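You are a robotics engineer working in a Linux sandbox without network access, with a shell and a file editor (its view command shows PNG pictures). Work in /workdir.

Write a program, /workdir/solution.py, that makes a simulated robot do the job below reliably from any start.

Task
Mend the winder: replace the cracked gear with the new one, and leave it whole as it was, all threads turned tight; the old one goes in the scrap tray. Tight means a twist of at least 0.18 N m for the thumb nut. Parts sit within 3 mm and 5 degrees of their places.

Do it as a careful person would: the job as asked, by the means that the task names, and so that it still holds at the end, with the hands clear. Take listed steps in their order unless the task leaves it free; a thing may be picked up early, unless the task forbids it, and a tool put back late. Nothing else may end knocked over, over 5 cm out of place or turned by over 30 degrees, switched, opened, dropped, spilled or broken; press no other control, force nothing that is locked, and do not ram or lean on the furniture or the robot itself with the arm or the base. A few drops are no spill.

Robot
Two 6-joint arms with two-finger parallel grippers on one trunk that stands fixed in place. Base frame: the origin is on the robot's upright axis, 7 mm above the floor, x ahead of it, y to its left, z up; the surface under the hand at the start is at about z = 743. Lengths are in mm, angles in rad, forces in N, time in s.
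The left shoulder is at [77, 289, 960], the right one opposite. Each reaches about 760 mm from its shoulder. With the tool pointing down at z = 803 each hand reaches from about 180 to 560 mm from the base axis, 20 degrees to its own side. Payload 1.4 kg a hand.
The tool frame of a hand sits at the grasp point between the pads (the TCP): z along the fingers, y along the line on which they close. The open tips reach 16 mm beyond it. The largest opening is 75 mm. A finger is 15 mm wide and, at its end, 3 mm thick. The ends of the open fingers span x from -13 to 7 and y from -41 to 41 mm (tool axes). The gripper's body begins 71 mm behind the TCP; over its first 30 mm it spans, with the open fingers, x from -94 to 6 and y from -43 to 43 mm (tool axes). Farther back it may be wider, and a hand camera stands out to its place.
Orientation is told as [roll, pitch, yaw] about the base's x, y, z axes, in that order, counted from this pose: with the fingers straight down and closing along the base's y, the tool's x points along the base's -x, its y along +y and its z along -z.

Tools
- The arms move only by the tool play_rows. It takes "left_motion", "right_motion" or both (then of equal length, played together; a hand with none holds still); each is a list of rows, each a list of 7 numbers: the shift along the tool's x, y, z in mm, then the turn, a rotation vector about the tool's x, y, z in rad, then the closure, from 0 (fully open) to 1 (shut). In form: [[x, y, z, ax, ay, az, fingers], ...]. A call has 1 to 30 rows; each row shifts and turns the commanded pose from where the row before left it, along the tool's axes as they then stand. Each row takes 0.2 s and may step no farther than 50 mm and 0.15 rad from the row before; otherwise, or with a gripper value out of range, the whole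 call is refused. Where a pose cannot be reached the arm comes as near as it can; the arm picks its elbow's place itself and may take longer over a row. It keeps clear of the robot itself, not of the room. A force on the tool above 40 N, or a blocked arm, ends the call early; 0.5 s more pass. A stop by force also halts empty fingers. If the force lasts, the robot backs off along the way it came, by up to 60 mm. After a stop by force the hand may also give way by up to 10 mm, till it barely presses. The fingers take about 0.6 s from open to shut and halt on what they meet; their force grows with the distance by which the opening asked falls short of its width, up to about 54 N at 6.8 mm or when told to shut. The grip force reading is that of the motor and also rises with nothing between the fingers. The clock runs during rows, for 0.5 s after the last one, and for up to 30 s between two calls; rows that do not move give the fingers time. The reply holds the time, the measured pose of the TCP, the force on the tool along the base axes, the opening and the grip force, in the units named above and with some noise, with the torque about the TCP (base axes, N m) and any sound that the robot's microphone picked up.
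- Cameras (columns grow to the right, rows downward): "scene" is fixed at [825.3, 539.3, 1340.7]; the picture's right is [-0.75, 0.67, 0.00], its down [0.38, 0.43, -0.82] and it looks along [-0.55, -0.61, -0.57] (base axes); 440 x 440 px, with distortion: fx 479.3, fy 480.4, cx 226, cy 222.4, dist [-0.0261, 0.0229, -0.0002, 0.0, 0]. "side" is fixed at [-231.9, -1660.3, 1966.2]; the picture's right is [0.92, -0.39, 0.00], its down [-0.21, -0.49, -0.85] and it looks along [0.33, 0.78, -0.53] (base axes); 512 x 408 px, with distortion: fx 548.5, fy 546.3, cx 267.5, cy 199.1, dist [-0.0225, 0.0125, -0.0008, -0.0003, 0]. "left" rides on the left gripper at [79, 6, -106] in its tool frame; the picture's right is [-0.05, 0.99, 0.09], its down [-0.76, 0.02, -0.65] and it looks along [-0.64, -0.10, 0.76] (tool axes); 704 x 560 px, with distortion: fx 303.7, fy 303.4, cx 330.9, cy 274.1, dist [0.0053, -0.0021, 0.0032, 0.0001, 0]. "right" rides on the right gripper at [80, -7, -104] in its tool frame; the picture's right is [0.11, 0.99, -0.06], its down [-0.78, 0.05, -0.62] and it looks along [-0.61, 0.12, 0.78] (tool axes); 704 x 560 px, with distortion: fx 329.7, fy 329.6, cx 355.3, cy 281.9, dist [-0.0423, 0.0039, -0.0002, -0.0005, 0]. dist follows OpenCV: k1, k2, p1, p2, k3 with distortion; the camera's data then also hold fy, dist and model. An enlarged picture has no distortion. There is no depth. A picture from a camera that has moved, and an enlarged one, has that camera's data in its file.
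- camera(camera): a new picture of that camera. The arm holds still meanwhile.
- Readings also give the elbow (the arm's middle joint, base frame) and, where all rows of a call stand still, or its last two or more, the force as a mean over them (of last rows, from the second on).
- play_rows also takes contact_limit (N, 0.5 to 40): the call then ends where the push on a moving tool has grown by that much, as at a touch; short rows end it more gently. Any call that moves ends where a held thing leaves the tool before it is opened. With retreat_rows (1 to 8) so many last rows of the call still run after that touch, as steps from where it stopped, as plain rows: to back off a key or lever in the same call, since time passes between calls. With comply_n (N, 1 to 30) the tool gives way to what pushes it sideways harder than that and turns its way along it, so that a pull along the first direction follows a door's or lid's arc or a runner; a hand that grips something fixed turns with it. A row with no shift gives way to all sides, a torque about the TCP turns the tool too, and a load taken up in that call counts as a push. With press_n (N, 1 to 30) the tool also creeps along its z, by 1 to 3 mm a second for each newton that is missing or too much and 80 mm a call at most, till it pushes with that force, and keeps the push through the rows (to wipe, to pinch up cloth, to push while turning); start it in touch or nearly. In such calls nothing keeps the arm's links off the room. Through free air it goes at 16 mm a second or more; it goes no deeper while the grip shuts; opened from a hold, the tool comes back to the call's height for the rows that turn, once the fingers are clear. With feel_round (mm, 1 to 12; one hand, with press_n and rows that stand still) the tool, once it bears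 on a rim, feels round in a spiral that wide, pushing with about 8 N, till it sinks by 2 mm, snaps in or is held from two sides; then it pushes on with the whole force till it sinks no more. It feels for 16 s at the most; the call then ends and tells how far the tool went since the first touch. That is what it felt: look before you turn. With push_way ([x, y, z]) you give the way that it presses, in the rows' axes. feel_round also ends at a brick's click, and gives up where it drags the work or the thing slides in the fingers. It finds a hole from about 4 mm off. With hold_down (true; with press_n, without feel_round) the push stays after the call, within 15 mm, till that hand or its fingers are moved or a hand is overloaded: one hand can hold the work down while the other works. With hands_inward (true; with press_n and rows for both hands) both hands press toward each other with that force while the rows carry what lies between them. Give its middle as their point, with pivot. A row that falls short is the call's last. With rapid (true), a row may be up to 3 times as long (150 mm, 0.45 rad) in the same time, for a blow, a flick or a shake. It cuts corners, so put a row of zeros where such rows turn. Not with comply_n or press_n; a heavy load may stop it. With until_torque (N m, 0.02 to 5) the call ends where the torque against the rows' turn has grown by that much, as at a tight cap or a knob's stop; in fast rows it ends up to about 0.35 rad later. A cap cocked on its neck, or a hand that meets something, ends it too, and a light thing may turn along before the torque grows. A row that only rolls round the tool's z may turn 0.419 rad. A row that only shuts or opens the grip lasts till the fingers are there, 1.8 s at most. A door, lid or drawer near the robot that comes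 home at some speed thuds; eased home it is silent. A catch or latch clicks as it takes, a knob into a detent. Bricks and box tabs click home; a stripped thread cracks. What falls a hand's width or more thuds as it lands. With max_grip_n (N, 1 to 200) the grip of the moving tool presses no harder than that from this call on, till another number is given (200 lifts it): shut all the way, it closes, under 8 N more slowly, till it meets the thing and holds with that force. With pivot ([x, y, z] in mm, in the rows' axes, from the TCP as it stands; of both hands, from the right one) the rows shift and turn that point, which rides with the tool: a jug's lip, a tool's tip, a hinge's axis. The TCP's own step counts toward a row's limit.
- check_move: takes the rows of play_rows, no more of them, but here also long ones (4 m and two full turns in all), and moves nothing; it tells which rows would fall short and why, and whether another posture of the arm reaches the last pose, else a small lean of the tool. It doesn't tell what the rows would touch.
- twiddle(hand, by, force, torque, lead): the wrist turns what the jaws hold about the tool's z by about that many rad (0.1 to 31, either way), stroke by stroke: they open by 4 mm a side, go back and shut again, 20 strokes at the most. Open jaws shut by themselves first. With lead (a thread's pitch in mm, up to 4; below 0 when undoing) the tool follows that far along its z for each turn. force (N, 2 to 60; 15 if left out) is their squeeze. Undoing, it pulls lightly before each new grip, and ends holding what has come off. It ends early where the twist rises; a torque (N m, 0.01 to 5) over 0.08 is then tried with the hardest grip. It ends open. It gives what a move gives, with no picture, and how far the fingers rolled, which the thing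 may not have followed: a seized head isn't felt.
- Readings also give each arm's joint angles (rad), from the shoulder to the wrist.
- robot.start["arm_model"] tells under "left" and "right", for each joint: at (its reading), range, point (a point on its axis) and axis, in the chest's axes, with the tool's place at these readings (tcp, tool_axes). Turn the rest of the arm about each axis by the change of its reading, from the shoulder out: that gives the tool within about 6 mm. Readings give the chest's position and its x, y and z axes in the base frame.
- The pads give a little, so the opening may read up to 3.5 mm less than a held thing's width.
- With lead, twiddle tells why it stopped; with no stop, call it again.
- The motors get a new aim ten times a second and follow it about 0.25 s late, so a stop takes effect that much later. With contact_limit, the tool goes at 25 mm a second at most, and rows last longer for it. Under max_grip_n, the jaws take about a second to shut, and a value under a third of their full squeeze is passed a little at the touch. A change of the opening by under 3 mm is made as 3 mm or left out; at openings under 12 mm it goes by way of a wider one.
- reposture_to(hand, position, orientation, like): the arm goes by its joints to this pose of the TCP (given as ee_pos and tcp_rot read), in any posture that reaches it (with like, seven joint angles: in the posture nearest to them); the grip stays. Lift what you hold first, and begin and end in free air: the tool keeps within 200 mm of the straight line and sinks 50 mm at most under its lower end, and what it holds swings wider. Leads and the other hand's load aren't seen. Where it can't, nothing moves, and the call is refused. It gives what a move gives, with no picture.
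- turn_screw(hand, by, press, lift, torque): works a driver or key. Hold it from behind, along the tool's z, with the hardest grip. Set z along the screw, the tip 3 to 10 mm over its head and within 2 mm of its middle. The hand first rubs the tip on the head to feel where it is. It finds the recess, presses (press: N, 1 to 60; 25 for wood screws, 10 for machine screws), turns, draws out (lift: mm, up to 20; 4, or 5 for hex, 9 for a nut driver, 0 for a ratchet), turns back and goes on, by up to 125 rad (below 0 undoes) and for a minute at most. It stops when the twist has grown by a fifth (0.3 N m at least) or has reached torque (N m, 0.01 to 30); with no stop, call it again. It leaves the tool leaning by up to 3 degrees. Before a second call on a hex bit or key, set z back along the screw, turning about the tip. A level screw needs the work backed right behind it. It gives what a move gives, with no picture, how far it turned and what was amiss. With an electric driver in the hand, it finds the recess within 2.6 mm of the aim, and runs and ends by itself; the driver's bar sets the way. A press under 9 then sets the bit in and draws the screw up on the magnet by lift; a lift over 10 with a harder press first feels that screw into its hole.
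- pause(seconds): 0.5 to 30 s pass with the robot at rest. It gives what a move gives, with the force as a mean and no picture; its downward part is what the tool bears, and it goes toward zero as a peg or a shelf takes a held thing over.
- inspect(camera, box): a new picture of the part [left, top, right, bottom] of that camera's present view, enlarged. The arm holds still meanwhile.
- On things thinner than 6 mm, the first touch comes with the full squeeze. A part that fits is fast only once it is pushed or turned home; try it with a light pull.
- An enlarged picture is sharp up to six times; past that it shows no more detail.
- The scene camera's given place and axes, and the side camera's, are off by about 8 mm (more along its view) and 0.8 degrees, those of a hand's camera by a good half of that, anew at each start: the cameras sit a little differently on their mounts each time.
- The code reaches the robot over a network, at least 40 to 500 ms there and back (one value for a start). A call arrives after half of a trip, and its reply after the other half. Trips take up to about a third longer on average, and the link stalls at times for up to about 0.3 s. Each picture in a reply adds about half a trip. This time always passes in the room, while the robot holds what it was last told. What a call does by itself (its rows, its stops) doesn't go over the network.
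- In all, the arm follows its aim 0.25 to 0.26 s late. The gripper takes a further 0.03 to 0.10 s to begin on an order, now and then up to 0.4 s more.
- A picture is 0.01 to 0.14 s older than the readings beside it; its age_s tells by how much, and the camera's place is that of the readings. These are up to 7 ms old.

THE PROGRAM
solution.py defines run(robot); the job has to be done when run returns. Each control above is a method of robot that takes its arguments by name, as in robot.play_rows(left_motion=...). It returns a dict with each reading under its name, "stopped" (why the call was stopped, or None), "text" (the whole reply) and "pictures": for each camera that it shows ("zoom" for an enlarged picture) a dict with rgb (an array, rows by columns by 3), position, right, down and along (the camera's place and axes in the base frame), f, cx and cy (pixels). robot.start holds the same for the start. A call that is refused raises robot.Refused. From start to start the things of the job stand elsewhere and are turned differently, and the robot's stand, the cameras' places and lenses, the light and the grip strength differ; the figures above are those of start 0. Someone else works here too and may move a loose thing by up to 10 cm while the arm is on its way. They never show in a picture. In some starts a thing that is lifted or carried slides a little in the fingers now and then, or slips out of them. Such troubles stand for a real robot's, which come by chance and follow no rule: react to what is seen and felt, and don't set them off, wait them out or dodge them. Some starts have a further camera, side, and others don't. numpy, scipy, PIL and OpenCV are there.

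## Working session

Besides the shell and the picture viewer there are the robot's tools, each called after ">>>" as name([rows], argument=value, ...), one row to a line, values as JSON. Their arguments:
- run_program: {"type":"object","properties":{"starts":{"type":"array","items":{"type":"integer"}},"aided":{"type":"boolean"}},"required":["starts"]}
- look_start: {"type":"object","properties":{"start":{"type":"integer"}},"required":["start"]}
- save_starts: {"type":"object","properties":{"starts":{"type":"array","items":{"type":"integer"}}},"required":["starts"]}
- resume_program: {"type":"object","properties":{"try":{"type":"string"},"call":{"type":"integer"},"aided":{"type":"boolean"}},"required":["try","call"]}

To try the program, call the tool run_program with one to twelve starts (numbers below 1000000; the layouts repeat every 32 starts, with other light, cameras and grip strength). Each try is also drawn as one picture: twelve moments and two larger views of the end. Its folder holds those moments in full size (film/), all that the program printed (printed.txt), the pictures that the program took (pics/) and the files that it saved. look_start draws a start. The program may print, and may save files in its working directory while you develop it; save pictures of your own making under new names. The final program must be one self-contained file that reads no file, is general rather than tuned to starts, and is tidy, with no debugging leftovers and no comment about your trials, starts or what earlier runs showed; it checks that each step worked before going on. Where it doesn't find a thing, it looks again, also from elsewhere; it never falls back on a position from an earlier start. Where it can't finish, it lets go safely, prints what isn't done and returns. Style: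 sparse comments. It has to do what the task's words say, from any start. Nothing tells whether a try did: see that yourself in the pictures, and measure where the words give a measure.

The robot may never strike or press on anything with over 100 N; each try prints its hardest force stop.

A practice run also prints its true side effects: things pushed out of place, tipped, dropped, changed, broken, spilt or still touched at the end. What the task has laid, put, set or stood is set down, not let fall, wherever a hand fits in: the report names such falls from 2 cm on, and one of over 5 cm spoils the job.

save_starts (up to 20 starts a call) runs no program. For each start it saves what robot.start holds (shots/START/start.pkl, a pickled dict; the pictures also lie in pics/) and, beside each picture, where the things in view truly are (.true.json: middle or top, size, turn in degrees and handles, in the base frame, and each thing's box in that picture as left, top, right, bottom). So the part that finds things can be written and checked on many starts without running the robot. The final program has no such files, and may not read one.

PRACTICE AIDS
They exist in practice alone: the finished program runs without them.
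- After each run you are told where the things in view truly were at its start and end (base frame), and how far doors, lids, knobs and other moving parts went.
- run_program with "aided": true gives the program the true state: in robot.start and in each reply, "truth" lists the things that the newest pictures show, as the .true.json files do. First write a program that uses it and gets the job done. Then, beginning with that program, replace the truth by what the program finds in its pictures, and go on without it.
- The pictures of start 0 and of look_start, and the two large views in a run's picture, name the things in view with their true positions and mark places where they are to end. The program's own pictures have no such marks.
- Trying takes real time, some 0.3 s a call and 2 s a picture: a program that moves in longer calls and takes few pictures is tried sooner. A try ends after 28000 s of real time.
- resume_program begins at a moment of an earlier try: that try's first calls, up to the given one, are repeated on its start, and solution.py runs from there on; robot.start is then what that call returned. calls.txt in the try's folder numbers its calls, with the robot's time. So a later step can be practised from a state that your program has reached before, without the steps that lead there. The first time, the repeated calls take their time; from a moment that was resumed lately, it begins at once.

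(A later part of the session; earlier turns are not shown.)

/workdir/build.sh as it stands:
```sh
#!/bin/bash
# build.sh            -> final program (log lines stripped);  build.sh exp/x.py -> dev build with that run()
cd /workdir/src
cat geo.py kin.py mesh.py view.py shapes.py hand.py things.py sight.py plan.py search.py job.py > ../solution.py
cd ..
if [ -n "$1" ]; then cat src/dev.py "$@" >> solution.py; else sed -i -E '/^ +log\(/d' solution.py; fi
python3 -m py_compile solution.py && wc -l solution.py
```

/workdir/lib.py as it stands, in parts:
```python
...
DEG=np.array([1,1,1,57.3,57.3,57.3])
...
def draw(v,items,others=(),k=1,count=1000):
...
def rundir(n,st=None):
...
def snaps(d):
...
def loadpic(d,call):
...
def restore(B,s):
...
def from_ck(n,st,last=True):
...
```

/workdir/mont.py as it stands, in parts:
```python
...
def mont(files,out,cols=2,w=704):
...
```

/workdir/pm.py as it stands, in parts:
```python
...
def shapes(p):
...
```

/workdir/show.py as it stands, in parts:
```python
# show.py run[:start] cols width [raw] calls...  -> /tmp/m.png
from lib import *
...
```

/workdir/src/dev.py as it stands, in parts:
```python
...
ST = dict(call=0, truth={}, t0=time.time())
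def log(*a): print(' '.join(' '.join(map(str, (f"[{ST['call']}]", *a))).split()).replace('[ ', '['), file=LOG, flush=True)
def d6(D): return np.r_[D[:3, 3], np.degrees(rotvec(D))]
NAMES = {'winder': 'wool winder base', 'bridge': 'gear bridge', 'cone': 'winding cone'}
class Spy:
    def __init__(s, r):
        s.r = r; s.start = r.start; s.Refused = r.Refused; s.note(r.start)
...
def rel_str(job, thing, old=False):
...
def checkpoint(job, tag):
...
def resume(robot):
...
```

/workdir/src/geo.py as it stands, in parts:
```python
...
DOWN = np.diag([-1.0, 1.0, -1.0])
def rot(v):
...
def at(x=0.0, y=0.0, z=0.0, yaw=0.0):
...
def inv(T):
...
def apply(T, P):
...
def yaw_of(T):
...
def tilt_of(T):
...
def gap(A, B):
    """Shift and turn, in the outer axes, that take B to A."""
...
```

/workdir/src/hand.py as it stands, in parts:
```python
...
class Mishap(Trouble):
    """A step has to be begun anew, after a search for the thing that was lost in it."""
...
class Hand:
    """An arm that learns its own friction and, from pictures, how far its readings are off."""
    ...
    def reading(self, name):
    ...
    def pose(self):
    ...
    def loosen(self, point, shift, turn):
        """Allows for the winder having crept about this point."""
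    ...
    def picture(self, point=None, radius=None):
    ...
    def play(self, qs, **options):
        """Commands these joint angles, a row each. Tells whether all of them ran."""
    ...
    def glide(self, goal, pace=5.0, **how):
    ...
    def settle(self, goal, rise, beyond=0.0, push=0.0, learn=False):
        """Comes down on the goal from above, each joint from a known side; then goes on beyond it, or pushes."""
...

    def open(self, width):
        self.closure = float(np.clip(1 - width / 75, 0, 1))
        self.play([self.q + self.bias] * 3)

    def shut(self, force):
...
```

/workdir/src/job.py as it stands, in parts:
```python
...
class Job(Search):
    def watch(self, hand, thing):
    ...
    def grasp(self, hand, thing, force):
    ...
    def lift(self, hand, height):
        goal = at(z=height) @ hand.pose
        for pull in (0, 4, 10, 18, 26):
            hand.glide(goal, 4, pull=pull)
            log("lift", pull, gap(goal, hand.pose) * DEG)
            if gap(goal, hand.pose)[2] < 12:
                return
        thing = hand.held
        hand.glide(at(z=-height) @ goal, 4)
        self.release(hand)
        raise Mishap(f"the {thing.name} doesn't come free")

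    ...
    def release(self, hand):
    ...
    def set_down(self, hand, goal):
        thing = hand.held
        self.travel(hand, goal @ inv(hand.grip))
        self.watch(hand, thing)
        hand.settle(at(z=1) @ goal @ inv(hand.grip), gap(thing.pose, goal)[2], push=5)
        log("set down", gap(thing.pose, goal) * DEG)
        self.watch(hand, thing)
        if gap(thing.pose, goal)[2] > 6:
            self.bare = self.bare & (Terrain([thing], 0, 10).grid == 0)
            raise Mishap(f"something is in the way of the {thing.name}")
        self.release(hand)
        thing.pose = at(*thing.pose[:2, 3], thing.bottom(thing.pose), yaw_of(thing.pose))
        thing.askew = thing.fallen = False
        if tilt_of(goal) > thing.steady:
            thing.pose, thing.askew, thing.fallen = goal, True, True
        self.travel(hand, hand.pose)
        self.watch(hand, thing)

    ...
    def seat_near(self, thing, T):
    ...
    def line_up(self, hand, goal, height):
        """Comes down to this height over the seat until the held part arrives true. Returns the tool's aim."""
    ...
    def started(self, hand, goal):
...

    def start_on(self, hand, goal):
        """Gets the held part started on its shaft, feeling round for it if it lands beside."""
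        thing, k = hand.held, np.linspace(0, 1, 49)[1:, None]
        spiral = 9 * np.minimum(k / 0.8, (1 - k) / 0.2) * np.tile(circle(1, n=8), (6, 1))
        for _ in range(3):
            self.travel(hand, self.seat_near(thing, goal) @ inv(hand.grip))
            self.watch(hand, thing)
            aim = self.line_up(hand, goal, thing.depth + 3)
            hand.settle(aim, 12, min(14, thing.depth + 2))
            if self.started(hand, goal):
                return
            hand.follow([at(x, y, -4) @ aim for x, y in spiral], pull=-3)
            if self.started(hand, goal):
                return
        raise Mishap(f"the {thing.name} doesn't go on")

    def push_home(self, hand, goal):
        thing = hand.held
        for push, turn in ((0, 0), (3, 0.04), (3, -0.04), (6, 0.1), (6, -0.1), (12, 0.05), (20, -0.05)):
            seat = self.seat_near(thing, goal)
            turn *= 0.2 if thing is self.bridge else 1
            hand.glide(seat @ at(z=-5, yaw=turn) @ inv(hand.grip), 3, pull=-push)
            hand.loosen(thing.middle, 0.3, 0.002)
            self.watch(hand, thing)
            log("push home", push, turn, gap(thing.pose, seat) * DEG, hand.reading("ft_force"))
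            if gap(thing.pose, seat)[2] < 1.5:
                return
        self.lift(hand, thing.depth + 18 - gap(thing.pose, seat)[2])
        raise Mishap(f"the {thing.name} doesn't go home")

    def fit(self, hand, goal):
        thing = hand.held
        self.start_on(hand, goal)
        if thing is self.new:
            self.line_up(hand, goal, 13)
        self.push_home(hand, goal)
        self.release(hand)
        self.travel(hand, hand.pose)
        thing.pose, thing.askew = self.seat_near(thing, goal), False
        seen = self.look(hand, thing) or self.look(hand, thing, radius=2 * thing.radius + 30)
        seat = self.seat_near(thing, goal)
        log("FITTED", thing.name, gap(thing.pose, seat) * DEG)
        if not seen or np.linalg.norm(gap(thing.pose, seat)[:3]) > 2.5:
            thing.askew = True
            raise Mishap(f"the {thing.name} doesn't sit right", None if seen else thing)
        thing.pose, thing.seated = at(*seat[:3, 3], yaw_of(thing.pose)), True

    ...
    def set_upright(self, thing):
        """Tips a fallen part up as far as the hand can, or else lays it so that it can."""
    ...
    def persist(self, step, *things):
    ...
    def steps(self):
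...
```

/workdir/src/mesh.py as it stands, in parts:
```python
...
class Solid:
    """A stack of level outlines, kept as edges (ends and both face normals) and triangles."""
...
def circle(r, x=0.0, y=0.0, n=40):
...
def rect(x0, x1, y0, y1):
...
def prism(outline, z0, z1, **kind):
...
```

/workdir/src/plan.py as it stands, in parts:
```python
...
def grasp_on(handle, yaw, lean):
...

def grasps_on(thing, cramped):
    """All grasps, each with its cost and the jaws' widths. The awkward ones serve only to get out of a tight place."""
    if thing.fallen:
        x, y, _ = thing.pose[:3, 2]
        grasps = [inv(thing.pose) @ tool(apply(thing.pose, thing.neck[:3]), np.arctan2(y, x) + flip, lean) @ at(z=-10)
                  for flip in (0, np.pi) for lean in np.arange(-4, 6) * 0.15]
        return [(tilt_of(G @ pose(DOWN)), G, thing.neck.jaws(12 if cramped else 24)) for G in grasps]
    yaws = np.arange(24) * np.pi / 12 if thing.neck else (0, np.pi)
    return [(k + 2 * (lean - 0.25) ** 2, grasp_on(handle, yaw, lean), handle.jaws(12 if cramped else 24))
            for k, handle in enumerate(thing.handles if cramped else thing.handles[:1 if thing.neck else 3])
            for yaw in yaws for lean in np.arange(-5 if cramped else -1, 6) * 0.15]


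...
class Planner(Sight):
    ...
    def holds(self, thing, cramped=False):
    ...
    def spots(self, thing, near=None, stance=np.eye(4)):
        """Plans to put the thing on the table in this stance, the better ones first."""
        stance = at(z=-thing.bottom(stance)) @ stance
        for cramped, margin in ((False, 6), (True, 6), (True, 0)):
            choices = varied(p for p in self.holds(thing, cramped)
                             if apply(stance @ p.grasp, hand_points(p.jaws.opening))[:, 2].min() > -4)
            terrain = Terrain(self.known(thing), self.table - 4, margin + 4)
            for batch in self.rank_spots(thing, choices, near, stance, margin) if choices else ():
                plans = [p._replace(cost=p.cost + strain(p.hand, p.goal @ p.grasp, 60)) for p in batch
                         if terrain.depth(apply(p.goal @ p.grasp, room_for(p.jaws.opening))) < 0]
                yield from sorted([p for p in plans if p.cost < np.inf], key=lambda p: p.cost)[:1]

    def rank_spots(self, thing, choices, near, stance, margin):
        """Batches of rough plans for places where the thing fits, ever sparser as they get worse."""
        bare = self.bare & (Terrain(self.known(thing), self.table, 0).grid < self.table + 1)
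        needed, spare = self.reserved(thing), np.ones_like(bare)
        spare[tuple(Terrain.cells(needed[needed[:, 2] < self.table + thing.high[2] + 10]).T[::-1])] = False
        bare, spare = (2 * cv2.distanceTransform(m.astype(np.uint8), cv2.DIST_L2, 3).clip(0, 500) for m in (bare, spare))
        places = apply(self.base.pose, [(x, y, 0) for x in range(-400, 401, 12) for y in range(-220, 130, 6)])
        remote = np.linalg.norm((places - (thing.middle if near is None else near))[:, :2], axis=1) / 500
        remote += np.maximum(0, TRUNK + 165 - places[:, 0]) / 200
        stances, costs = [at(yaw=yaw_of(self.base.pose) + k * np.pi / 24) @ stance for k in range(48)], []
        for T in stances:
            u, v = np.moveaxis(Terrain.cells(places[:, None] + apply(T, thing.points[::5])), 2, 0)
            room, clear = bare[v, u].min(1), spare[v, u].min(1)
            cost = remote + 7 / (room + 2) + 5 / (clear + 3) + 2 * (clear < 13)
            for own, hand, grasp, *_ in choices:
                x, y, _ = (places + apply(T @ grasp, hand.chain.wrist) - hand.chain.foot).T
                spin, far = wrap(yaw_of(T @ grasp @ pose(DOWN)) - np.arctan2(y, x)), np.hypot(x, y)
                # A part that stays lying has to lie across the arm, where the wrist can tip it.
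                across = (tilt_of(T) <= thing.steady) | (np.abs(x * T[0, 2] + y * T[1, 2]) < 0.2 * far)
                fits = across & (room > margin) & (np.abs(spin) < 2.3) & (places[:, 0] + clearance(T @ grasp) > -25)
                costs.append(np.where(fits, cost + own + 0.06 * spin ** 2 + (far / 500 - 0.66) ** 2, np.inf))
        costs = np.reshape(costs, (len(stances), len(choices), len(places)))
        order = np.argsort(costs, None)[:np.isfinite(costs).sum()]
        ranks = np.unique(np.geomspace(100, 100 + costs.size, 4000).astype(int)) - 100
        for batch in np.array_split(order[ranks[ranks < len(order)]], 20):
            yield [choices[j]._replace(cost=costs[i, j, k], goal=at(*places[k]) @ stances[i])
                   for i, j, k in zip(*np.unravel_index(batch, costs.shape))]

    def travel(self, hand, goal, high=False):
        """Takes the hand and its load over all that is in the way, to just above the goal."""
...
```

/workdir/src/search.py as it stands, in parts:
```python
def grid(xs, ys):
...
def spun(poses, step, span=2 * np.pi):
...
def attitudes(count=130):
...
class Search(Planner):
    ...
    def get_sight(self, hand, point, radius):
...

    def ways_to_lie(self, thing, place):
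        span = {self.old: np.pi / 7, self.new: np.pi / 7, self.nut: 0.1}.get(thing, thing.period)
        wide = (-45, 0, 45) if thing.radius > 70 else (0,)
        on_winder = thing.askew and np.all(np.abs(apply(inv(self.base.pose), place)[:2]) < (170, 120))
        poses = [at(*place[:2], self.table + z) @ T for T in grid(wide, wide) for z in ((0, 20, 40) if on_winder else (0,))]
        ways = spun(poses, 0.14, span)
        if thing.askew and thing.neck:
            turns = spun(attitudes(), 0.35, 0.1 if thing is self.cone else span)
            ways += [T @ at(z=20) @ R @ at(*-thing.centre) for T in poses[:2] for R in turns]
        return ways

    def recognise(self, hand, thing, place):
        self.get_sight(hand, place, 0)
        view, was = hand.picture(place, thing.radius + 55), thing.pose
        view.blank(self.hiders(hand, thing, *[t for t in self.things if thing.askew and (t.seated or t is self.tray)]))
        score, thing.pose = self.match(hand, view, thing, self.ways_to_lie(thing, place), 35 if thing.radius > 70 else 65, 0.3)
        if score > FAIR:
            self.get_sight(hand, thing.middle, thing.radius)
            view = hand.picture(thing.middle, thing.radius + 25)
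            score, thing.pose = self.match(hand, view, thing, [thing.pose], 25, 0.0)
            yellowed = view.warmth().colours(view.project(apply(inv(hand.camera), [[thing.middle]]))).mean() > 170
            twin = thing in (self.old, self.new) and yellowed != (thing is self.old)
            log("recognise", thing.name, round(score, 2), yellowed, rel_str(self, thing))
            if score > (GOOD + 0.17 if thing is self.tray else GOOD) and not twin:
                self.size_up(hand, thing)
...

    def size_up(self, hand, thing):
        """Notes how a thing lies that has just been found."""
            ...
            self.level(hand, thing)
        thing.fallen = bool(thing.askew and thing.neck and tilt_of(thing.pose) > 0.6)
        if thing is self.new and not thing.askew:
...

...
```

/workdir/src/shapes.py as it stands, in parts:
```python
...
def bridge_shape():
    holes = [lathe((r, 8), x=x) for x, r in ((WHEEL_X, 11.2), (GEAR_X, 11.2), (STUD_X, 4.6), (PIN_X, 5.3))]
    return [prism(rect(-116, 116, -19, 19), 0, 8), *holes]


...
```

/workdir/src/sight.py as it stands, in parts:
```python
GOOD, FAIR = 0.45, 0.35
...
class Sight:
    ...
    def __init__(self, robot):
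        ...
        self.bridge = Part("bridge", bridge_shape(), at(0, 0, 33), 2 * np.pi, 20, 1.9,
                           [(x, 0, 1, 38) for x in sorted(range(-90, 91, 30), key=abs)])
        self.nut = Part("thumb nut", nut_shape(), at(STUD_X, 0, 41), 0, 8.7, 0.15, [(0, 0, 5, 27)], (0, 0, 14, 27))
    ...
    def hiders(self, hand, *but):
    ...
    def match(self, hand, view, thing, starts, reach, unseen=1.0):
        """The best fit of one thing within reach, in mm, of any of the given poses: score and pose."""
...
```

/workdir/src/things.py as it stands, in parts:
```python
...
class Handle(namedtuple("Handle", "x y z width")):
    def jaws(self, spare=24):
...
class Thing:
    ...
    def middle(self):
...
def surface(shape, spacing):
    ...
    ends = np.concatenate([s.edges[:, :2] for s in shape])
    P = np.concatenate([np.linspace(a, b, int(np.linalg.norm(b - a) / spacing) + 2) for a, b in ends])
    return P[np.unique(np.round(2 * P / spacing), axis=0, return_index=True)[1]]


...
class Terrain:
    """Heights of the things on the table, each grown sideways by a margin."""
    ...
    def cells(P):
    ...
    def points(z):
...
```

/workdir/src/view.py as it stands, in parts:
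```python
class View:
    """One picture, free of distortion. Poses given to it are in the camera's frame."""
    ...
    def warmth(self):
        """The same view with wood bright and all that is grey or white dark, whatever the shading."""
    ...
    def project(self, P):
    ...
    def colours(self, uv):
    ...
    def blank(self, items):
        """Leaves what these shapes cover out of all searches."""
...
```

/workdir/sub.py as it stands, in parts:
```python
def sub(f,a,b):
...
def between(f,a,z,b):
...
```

```bash
cd /workdir && cat > /tmp/e.py <<'E'
from sub import *
between('src/search.py','    def ways_to_lie(','    def recognise(','''    def ways_to_lie(self, thing, place):
        span = {self.old: np.pi / 7, self.new: np.pi / 7, self.nut: 0.1}.get(thing, thing.period)
        wide = (-45, 0, 45) if thing.radius > 70 else (0,)
        on_winder = thing.askew and np.all(np.abs(apply(inv(self.base.pose), place)[:2]) < (170, 120))
        places = [at(*place[:2], self.table) @ T for T in grid(wide, wide)]
        ways = spun([at(z=z) @ T for T in places for z in ((0, 20, 40) if on_winder else (0,))], 0.14, span)
        if not thing.askew:
            return ways
        if thing is self.bridge:
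            turns = [R @ pose(rot([roll, 0, 0])) for R in spun([at()], 0.14) for roll in (-1, -0.5, 0.5, 1, np.pi / 2)]
        else:
            turns = spun(attitudes(), 0.35, 0.1 if thing is self.cone else span)
        return ways + [at(z=z) @ T @ R @ at(*-thing.centre) for T in places for z in (18, 42)[:1 + on_winder] for R in turns]

''')
sub('src/search.py','''            score, thing.pose = self.match(hand, view, thing, [thing.pose], 25, 0.0)
''','''            ends = spun([thing.pose], np.pi) if thing is self.bridge else [thing.pose]
            score, thing.pose = max((self.match(hand, view, thing, [T], 25, 0.0) for T in ends), key=lambda fit: fit[0])
''')
E
./py /tmp/e.py; cat sub.py; cat > /tmp/t5.py <<'E'
from lib import *
ims=[]
for n,st in ((26,99),(21,39)):
    d=rundir(n,st);B=from_ck(n,st)
    S=[s for s in snaps(d) if s['tag']=='rec bridge']
    for s in S:
        if n==26 and s['call'] not in (225,227,241,243,255,257,270,272): continue
        if n==21 and S.index(s)>5: continue
        h=restore(B,s);v=View(loadpic(d,s['call']));t=B.bridge;t.askew=True;t0=time.time()
        place=np.r_[t.middle[:2],B.table+10]
        v.blank(B.hiders(h,t,*[x for x in B.things if x.seated or x is B.tray]))
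        sc,T=B.match(h,v,t,B.ways_to_lie(t,place),35,0.3)
        f=[B.match(h,v,t,[X],25,0.0) for X in spun([T],np.pi)]
        T=max(f,key=lambda x:x[0])[1];P=inv(B.base.pose)@T
        print(st,s['call'],apply(inv(B.base.pose),place).round(),round(sc,2),[round(x[0],2) for x in f],P[:3,3].round(1),np.degrees([yaw_of(P),tilt_of(P)]).round(),round(time.time()-t0,1))
        ims.append(draw(v,[(t.shape,inv(h.camera)@T)],B.hiders(h,t),count=250))
mont(ims,'/tmp/m.png',5,320)
E
./py /tmp/t5.py 2>&1 | sed 's/np.float64//g' | head -30
```

```text
def sub(f,a,b):
    f='/workdir/'+f;s=open(f).read();assert s.count(a)==1,(f,a,s.count(a));open(f,'w').write(s.replace(a,b))
def between(f,a,z,b):
    "replace from a up to (not including) z; z=None: to the end"
    f='/workdir/'+f;s=open(f).read();assert s.count(a)==1,(f,a,s.count(a));i=s.index(a);j=len(s) if z is None else s.index(z,i+len(a));open(f,'w').write(s[:i]+b+s[j:])
99 225 [-163.   93.   10.] 0.74 [(0.74), (0.57)] [-112.2   68.3   12.6] [32. 48.] 8.8
99 227 [-163.   93.   10.] 0.59 [(0.57), (0.45)] [-159.3   39.8   13.5] [-148.   42.] 8.7
99 241 [-163.   93.   10.] 0.64 [(0.64), (0.47)] [-111.7   69.7   10.2] [32. 47.] 8.3
99 243 [-163.   93.   10.] 0.66 [(0.66), (0.48)] [-111.7   69.4   10.7] [32. 48.] 8.7
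99 255 [-163.   93.   10.] 0.22 [(0.21), (0.0)] [-140.7   81.5   19.4] [26. 95.] 9.0
99 257 [-163.   93.   10.] 0.19 [(0.15), (0.18)] [-153.6   76.1   20.3] [-148.   94.] 9.1
99 270 [-163.   93.   10.] 0.68 [(0.68), (0.52)] [-112.9   68.    11.6] [33. 48.] 8.7
99 272 [-163.   93.   10.] 0.65 [(0.67), (0.51)] [-112.9   68.    11.5] [33. 48.] 9.1
```

View /tmp/m.png

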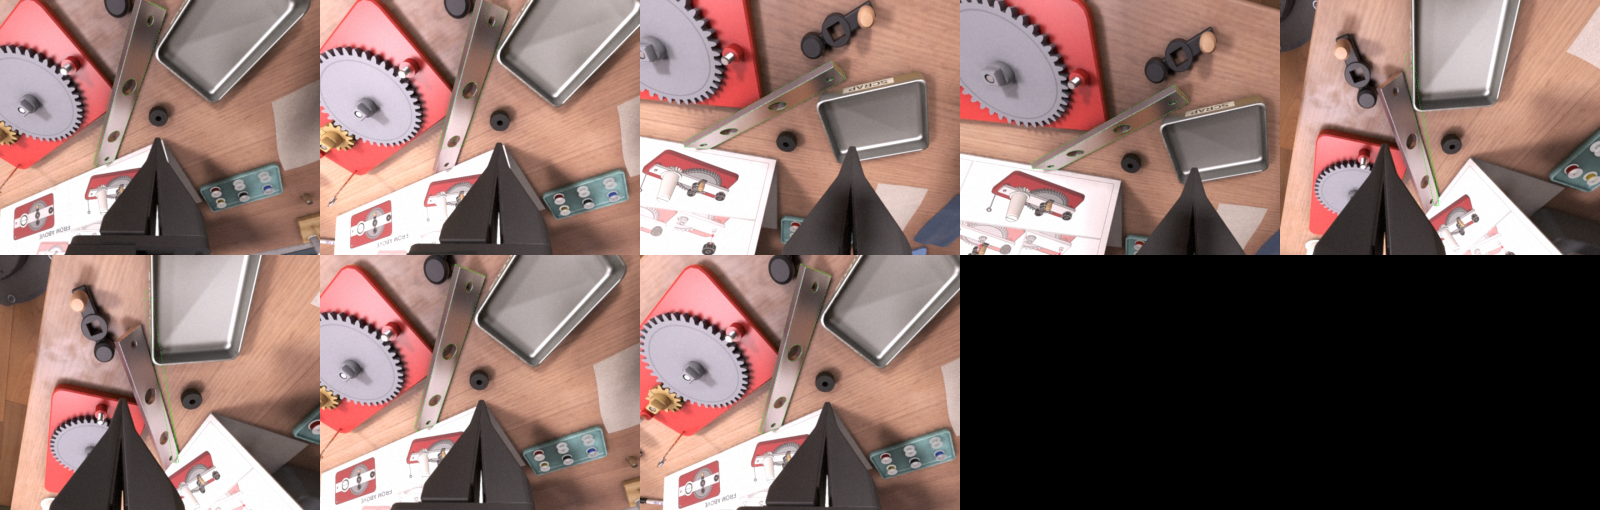

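```bash
cd /workdir && cat > /tmp/e.py <<'E'
from sub import *
between('src/search.py','    def ways_to_lie(','    def size_up(','''    def ways_to_lie(self, thing, place):
        """Groups of poses that the thing may have about this place."""
        span = {self.old: np.pi / 7, self.new: np.pi / 7, self.nut: 0.1}.get(thing, thing.period)
        wide = (-45, 0, 45) if thing.radius > 70 else (0,)
        on_winder = thing.askew and np.all(np.abs(apply(inv(self.base.pose), place)[:2]) < (170, 120))
        places = [at(*place[:2], self.table) @ T for T in grid(wide, wide)]
        yield spun([at(z=z) @ T for T in places for z in ((0, 20, 40) if on_winder else (0,))], 0.14, span)
        if thing is self.bridge:
            groups = [[R @ pose(rot([roll, 0, 0])) for R in spun([at()], 0.14)] for roll in (-1, -0.5, 0.5, 1, np.pi / 2)]
        else:
            groups = [spun(attitudes(), 0.35, 0.1 if thing is self.cone else span)]
        for turns in groups * thing.askew:
            yield [at(z=z) @ T @ R @ at(*-thing.centre) for T in places for z in (18, 42)[:1 + on_winder] for R in turns]

    def best_match(self, hand, view, thing, groups, reach, unseen):
        return max((self.match(hand, view, thing, starts, reach, unseen) for starts in groups), key=lambda fit: fit[0])

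    def recognise(self, hand, thing, place):
        self.get_sight(hand, place, 0)
        view, was = hand.picture(place, thing.radius + 55), thing.pose
        view.blank(self.hiders(hand, thing, *[t for t in self.things if thing.askew and (t.seated or t is self.tray)]))
        score, T = self.best_match(hand, view, thing, self.ways_to_lie(thing, place), 35 if thing.radius > 70 else 65, 0.3)
        if score > FAIR:
            thing.pose = T
            self.get_sight(hand, thing.middle, thing.radius)
            view = hand.picture(thing.middle, thing.radius + 25)
            # The bridge looks much the same end for end, and shifted along itself.
            likes = spun([T @ at(x) for x in range(-56, 57, 28)], np.pi) if thing is self.bridge else [T]
            score, thing.pose = self.best_match(hand, view, thing, [[T] for T in likes], 25, 0.0)
            yellowed = view.warmth().colours(view.project(apply(inv(hand.camera), [[thing.middle]]))).mean() > 170
            twin = thing in (self.old, self.new) and yellowed != (thing is self.old)
            log("recognise", thing.name, round(score, 2), yellowed, rel_str(self, thing))
            if score > (GOOD + 0.17 if thing is self.tray else GOOD) and not twin:
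                self.size_up(hand, thing)
                return True
        thing.pose = was
        return False

''')
sub('src/search.py','''bool(thing.askew and thing.neck and tilt_of(thing.pose) > 0.6)''','''bool(thing.askew and tilt_of(thing.pose) > (0.6 if thing.neck else 0.3))''')
sub('src/sight.py','''sorted(range(-90, 91, 30), key=abs)])''','''sorted(range(-90, 91, 30), key=abs)], steady=1.0)''')
sub('src/plan.py','''def grasps_on(thing, cramped):
    """All grasps, each with its cost and the jaws' widths. The awkward ones serve only to get out of a tight place."""
    if thing.fallen:
''','''def edge_grasps(bar, spare):
    """Grasps on a bar that has rolled: by its sides, by two opposite edges, or by its faces."""
    for k, handle in enumerate(bar.handles):
        for roll in (*np.arange(-3, 4) / 4, np.pi / 2, -np.pi / 2):
            rise = bar.high[1] * abs(np.sin(roll))
            edges = Handle(0, 0, -1 - rise if abs(roll) < 1 else 8, (bar.high - bar.low)[1:] @ np.abs(rot([roll, 0, 0])[1, 1:]))
            for yaw in (0, np.pi):
                for lean in np.arange(-2, 4) * 0.25:
                    G = pose(rot([roll, 0, 0]), bar.centre + (handle.x, 0, 0)) @ grasp_on(edges, yaw, lean)
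                    if (tilt := tilt_of(bar.pose @ G @ pose(DOWN))) < 0.9:
                        yield k / 2 + tilt ** 2 + np.sin(2 * roll) ** 2, G, edges.jaws(spare)


def grasps_on(thing, cramped):
    """All grasps, each with its cost and the jaws' widths. The awkward ones serve only to get out of a tight place."""
    spare = 12 if cramped else 24
    if thing.fallen and not thing.neck:
        return edge_grasps(thing, spare)
    if thing.fallen:
''')
sub('src/plan.py','thing.neck.jaws(12 if cramped else 24)','thing.neck.jaws(spare)')
sub('src/plan.py','handle.jaws(12 if cramped else 24)','handle.jaws(spare)')
sub('src/shapes.py','''    return [prism(rect(-116, 116, -19, 19), 0, 8), *holes]''','''    return [prism(rect(-116, 116, -19, 19), 0, 8), *holes, Solid((rect(-110, 110, 0, 0.1), 4), drawn=False)]''')
sub('src/things.py','''    P = np.concatenate([np.linspace(a, b, int(np.linalg.norm(b - a) / spacing) + 2) for a, b in ends])
    return P[np.unique(np.round(2 * P / spacing), axis=0, return_index=True)[1]]
''','''    return thinned(np.concatenate([np.linspace(a, b, int(np.linalg.norm(b - a) / spacing) + 2) for a, b in ends]), spacing / 2)


def thinned(P, spacing):
    return P[np.unique(np.round(P / spacing), axis=0, return_index=True)[1]]
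''')
sub('src/plan.py','''        for T in stances:
            u, v = np.moveaxis(Terrain.cells(places[:, None] + apply(T, thing.points[::5])), 2, 0)
''','''        for T in stances:
            u, v = np.moveaxis(Terrain.cells(places[:, None, :2] + thinned(apply(T, thing.points)[:, :2], 8)), 2, 0)
''')
sub('src/plan.py','(True, 6), (True, 0))','(True, 6), (True, 2))')
sub('src/plan.py','self.table - 4, margin + 4)','self.table - 4, 2 * margin - 1)')
E
./py /tmp/e.py; sed -i 's/sc,T=B.match(h,v,t,B.ways/sc,T=B.best_match(h,v,t,B.ways/; s/for X in spun(\[T\],np.pi)\]/for X in spun([T@at(x) for x in range(-56,57,28)],np.pi)]/; s/\[round(x\[0\],2) for x in f\]/np.array([x[0] for x in f])/' /tmp/t5.py; cat >> /tmp/t5.py <<'E'
B=from_ck(26,99);B.bridge.pose=B.base.pose@P;B.bridge.askew=B.bridge.fallen=True;B.bridge.lost=False
def move(t,p):
    print(p.hand.side,p.cost,p.jaws,d6(p.grasp@pose(DOWN)),d6(inv(B.base.pose)@p.goal),tilt_of(p.goal));t.fallen=False
B.move=move;t0=time.time();print([len(B.holds(B.bridge,c)) for c in (0,1)]);B.set_upright(B.bridge);print(time.time()-t0)
E
./py /tmp/t5.py 2>&1 | sed 's/np.float64//g' | head -30
```

```text
99 225 [-163.   93.   10.] 0.74 [0.   0.51 0.59 0.   0.73 0.55 0.   0.43 0.27 0.27] [-112.2   68.3   12.5] [32. 48.] 13.5
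99 227 [-163.   93.   10.] 0.75 [0.45 0.52 0.   0.   0.74 0.55 0.   0.   0.   0.29] [-112.2   68.4   12.4] [33. 48.] 13.8
99 241 [-163.   93.   10.] 0.64 [0.   0.34 0.62 0.38 0.64 0.47 0.64 0.   0.   0.  ] [-111.7   69.7   10.2] [32. 47.] 12.8
99 243 [-163.   93.   10.] 0.67 [0.   0.34 0.4  0.37 0.67 0.47 0.65 0.   0.   0.24] [-111.7   69.5   10.7] [32. 48.] 13.6
99 255 [-163.   93.   10.] 0.65 [0.27 0.   0.43 0.29 0.64 0.48 0.66 0.   0.32 0.  ] [-111.6   68.5   11.7] [33. 48.] 14.4
99 257 [-163.   93.   10.] 0.69 [0.25 0.   0.66 0.32 0.68 0.49 0.67 0.   0.   0.  ] [-111.4   68.6   11.5] [33. 47.] 14.5
99 270 [-163.   93.   10.] 0.68 [0.42 0.51 0.   0.42 0.68 0.52 0.66 0.   0.25 0.3 ] [-112.9   68.    11.6] [33. 48.] 13.6
99 272 [-163.   93.   10.] 0.67 [0.33 0.53 0.48 0.   0.67 0.51 0.65 0.   0.24 0.25] [-112.9   68.    11.5] [33. 48.] 12.4
[0, 3]
left 3.648570531732638 Jaws(width=(33.25728709739187), opening=(45.25728709739187)) [-60.    -1.4    5.5   42.97   0.     0.  ] [-400.     74.     13.05  -24.74  -42.71  113.02] 0.7199999999999999
5.710398435592651
```

```bash
cd /workdir && cat > /tmp/e.py <<'E'
from sub import *
between('src/job.py','    def start_on(','    def fit(','''    def start_on(self, hand, goal):
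        """Gets the held part started on its shaft, feeling round for it if it lands beside."""
        thing = hand.held
        for _ in range(3):
            self.travel(hand, self.seat_near(thing, goal) @ inv(hand.grip))
            self.watch(hand, thing)
            aim = self.line_up(hand, goal, thing.depth + 3)
            hand.settle(aim, 12, min(14, thing.depth + 2))
            if self.started(hand, goal):
                return
            hand.feel_round(at(z=-4) @ aim, 9, 3)
            if self.started(hand, goal):
                return
        raise Mishap(f"the {thing.name} doesn't go on")

    def push_home(self, hand, goal):
        thing = hand.held
        for push, turn in ((0, 0), (2, 0.04), (2, -0.04), (4, 0.1), (4, -0.1), (15, 0)):
            seat = self.seat_near(thing, goal)
            if turn:
                turn *= 0.2 if thing is self.bridge else 1
                hand.feel_round(seat @ at(z=gap(thing.pose, seat)[2] - 2, yaw=turn) @ inv(hand.grip), 7, push)
            hand.glide(seat @ at(z=-5, yaw=turn) @ inv(hand.grip), 3, pull=-push)
            hand.loosen(thing.middle, 0.3 + push / 4, 0.002 + push / 400)
            self.watch(hand, thing)
            log("push home", push, turn, gap(thing.pose, seat) * DEG, hand.reading("ft_force"))
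            if gap(thing.pose, seat)[2] < 1.5:
                return
        self.lift(hand, thing.depth + 18 - gap(thing.pose, seat)[2])
        raise Mishap(f"the {thing.name} doesn't go home")

''')
sub('src/hand.py','''    def open(self, width):''','''    def feel_round(self, aim, radius, push):
        """Circles about the aim under a light push, so that a part that bears on a rim finds its hole."""
        k = np.linspace(0, 1, 49)[1:, None]
        spiral = radius * np.minimum(k / 0.8, (1 - k) / 0.2) * np.tile(circle(1, n=8), (6, 1))
        self.follow([at(x, y) @ aim for x, y in spiral], pull=-push)

    def open(self, width):''')
between('src/job.py','''        hand.settle(at(z=1) @ goal @ inv(hand.grip), gap(thing.pose, goal)[2], push=5)''','''        self.release(hand)
        thing.pose = at(*thing.pose[:2, 3], thing.bottom''','''        bare, self.bare = self.bare, self.bare & (Terrain([thing], 0, 4).grid == 0)
        for push in (5, 9):
            hand.settle(at(z=1) @ goal @ inv(hand.grip), gap(thing.pose, goal)[2], push=push)
            log("set down", gap(thing.pose, goal) * DEG)
            self.watch(hand, thing)
            if gap(thing.pose, goal)[2] < push - 1:
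                break
        else:
            raise Mishap(f"something is in the way of the {thing.name}")
        self.bare = bare
''')
E
./py /tmp/e.py; cat > exp/drop2.py <<'E'
import traceback
# takes the winder apart, then drops parts again and again and gets them back
def run(robot):
    job = resume(robot) if 'STATE' in globals() else Job(Spy(robot))
    try:
        for k, (name, *step) in enumerate(job.steps()[:4]):
            job.persist(*step); job.done = k + 1; checkpoint(job, name)
        rng = np.random.default_rng(int(abs(job.base.pose[:3, 3]).sum() * 100))
        for k in range(3):
            for step in (job.take_off, job.refit):
                ST['drop'] = rng.uniform(30, 170); log('CYCLE', k, step.__name__)
                job.persist(step, job.bridge); checkpoint(job, f'cycle {k} {step.__name__}')
        log('ALL DONE')
    except Exception: log('FAILED', traceback.format_exc()[-500:])
_follow = Hand.follow
def follow(self, poses, *a, **k):
    if self.held and self.held.name == 'bridge' and 'drop' in ST:
        d = np.cumsum(np.linalg.norm(np.diff([T[:3, 3] for T in [self.pose, *poses]], axis=0), axis=1))
        if d[-1] > ST['drop']:
            n = int(np.searchsorted(d, ST.pop('drop'))) + 1
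            _follow(self, poses[:n], *a, **k); log('DEV DROP', self.held.name)
            self.open(self.reading('width') + 8); self.play([self.q + self.bias] * 4); self.shut(40); poses = poses[n - 1:]
        else: ST['drop'] -= d[-1]
    return _follow(self, poses, *a, **k)
Hand.follow = follow
E
./build.sh exp/drop2.py; export OMP_NUM_THREADS=1 OPENBLAS_NUM_THREADS=1; timeout 100 ./py exp/mc.py x 0 2 0 | cut -c1-200 | head
```

```text
1998 solution.py
0 s1 | cone r26 | crank r17 | stroke r 3.2 | bridg r9 | crack r17 | new g r17 | bridg r9 | thumb r17 | stroke r 3.2 | crank r17 | cone r26 t17
1 s10 | cone l26 | crank l17 | stroke l 3.2 | bridg r9 | crack r17 | new g r17 | bridg r9 | thumb l17 | stroke l 3.2 | crank l17 | cone l26 t19
```

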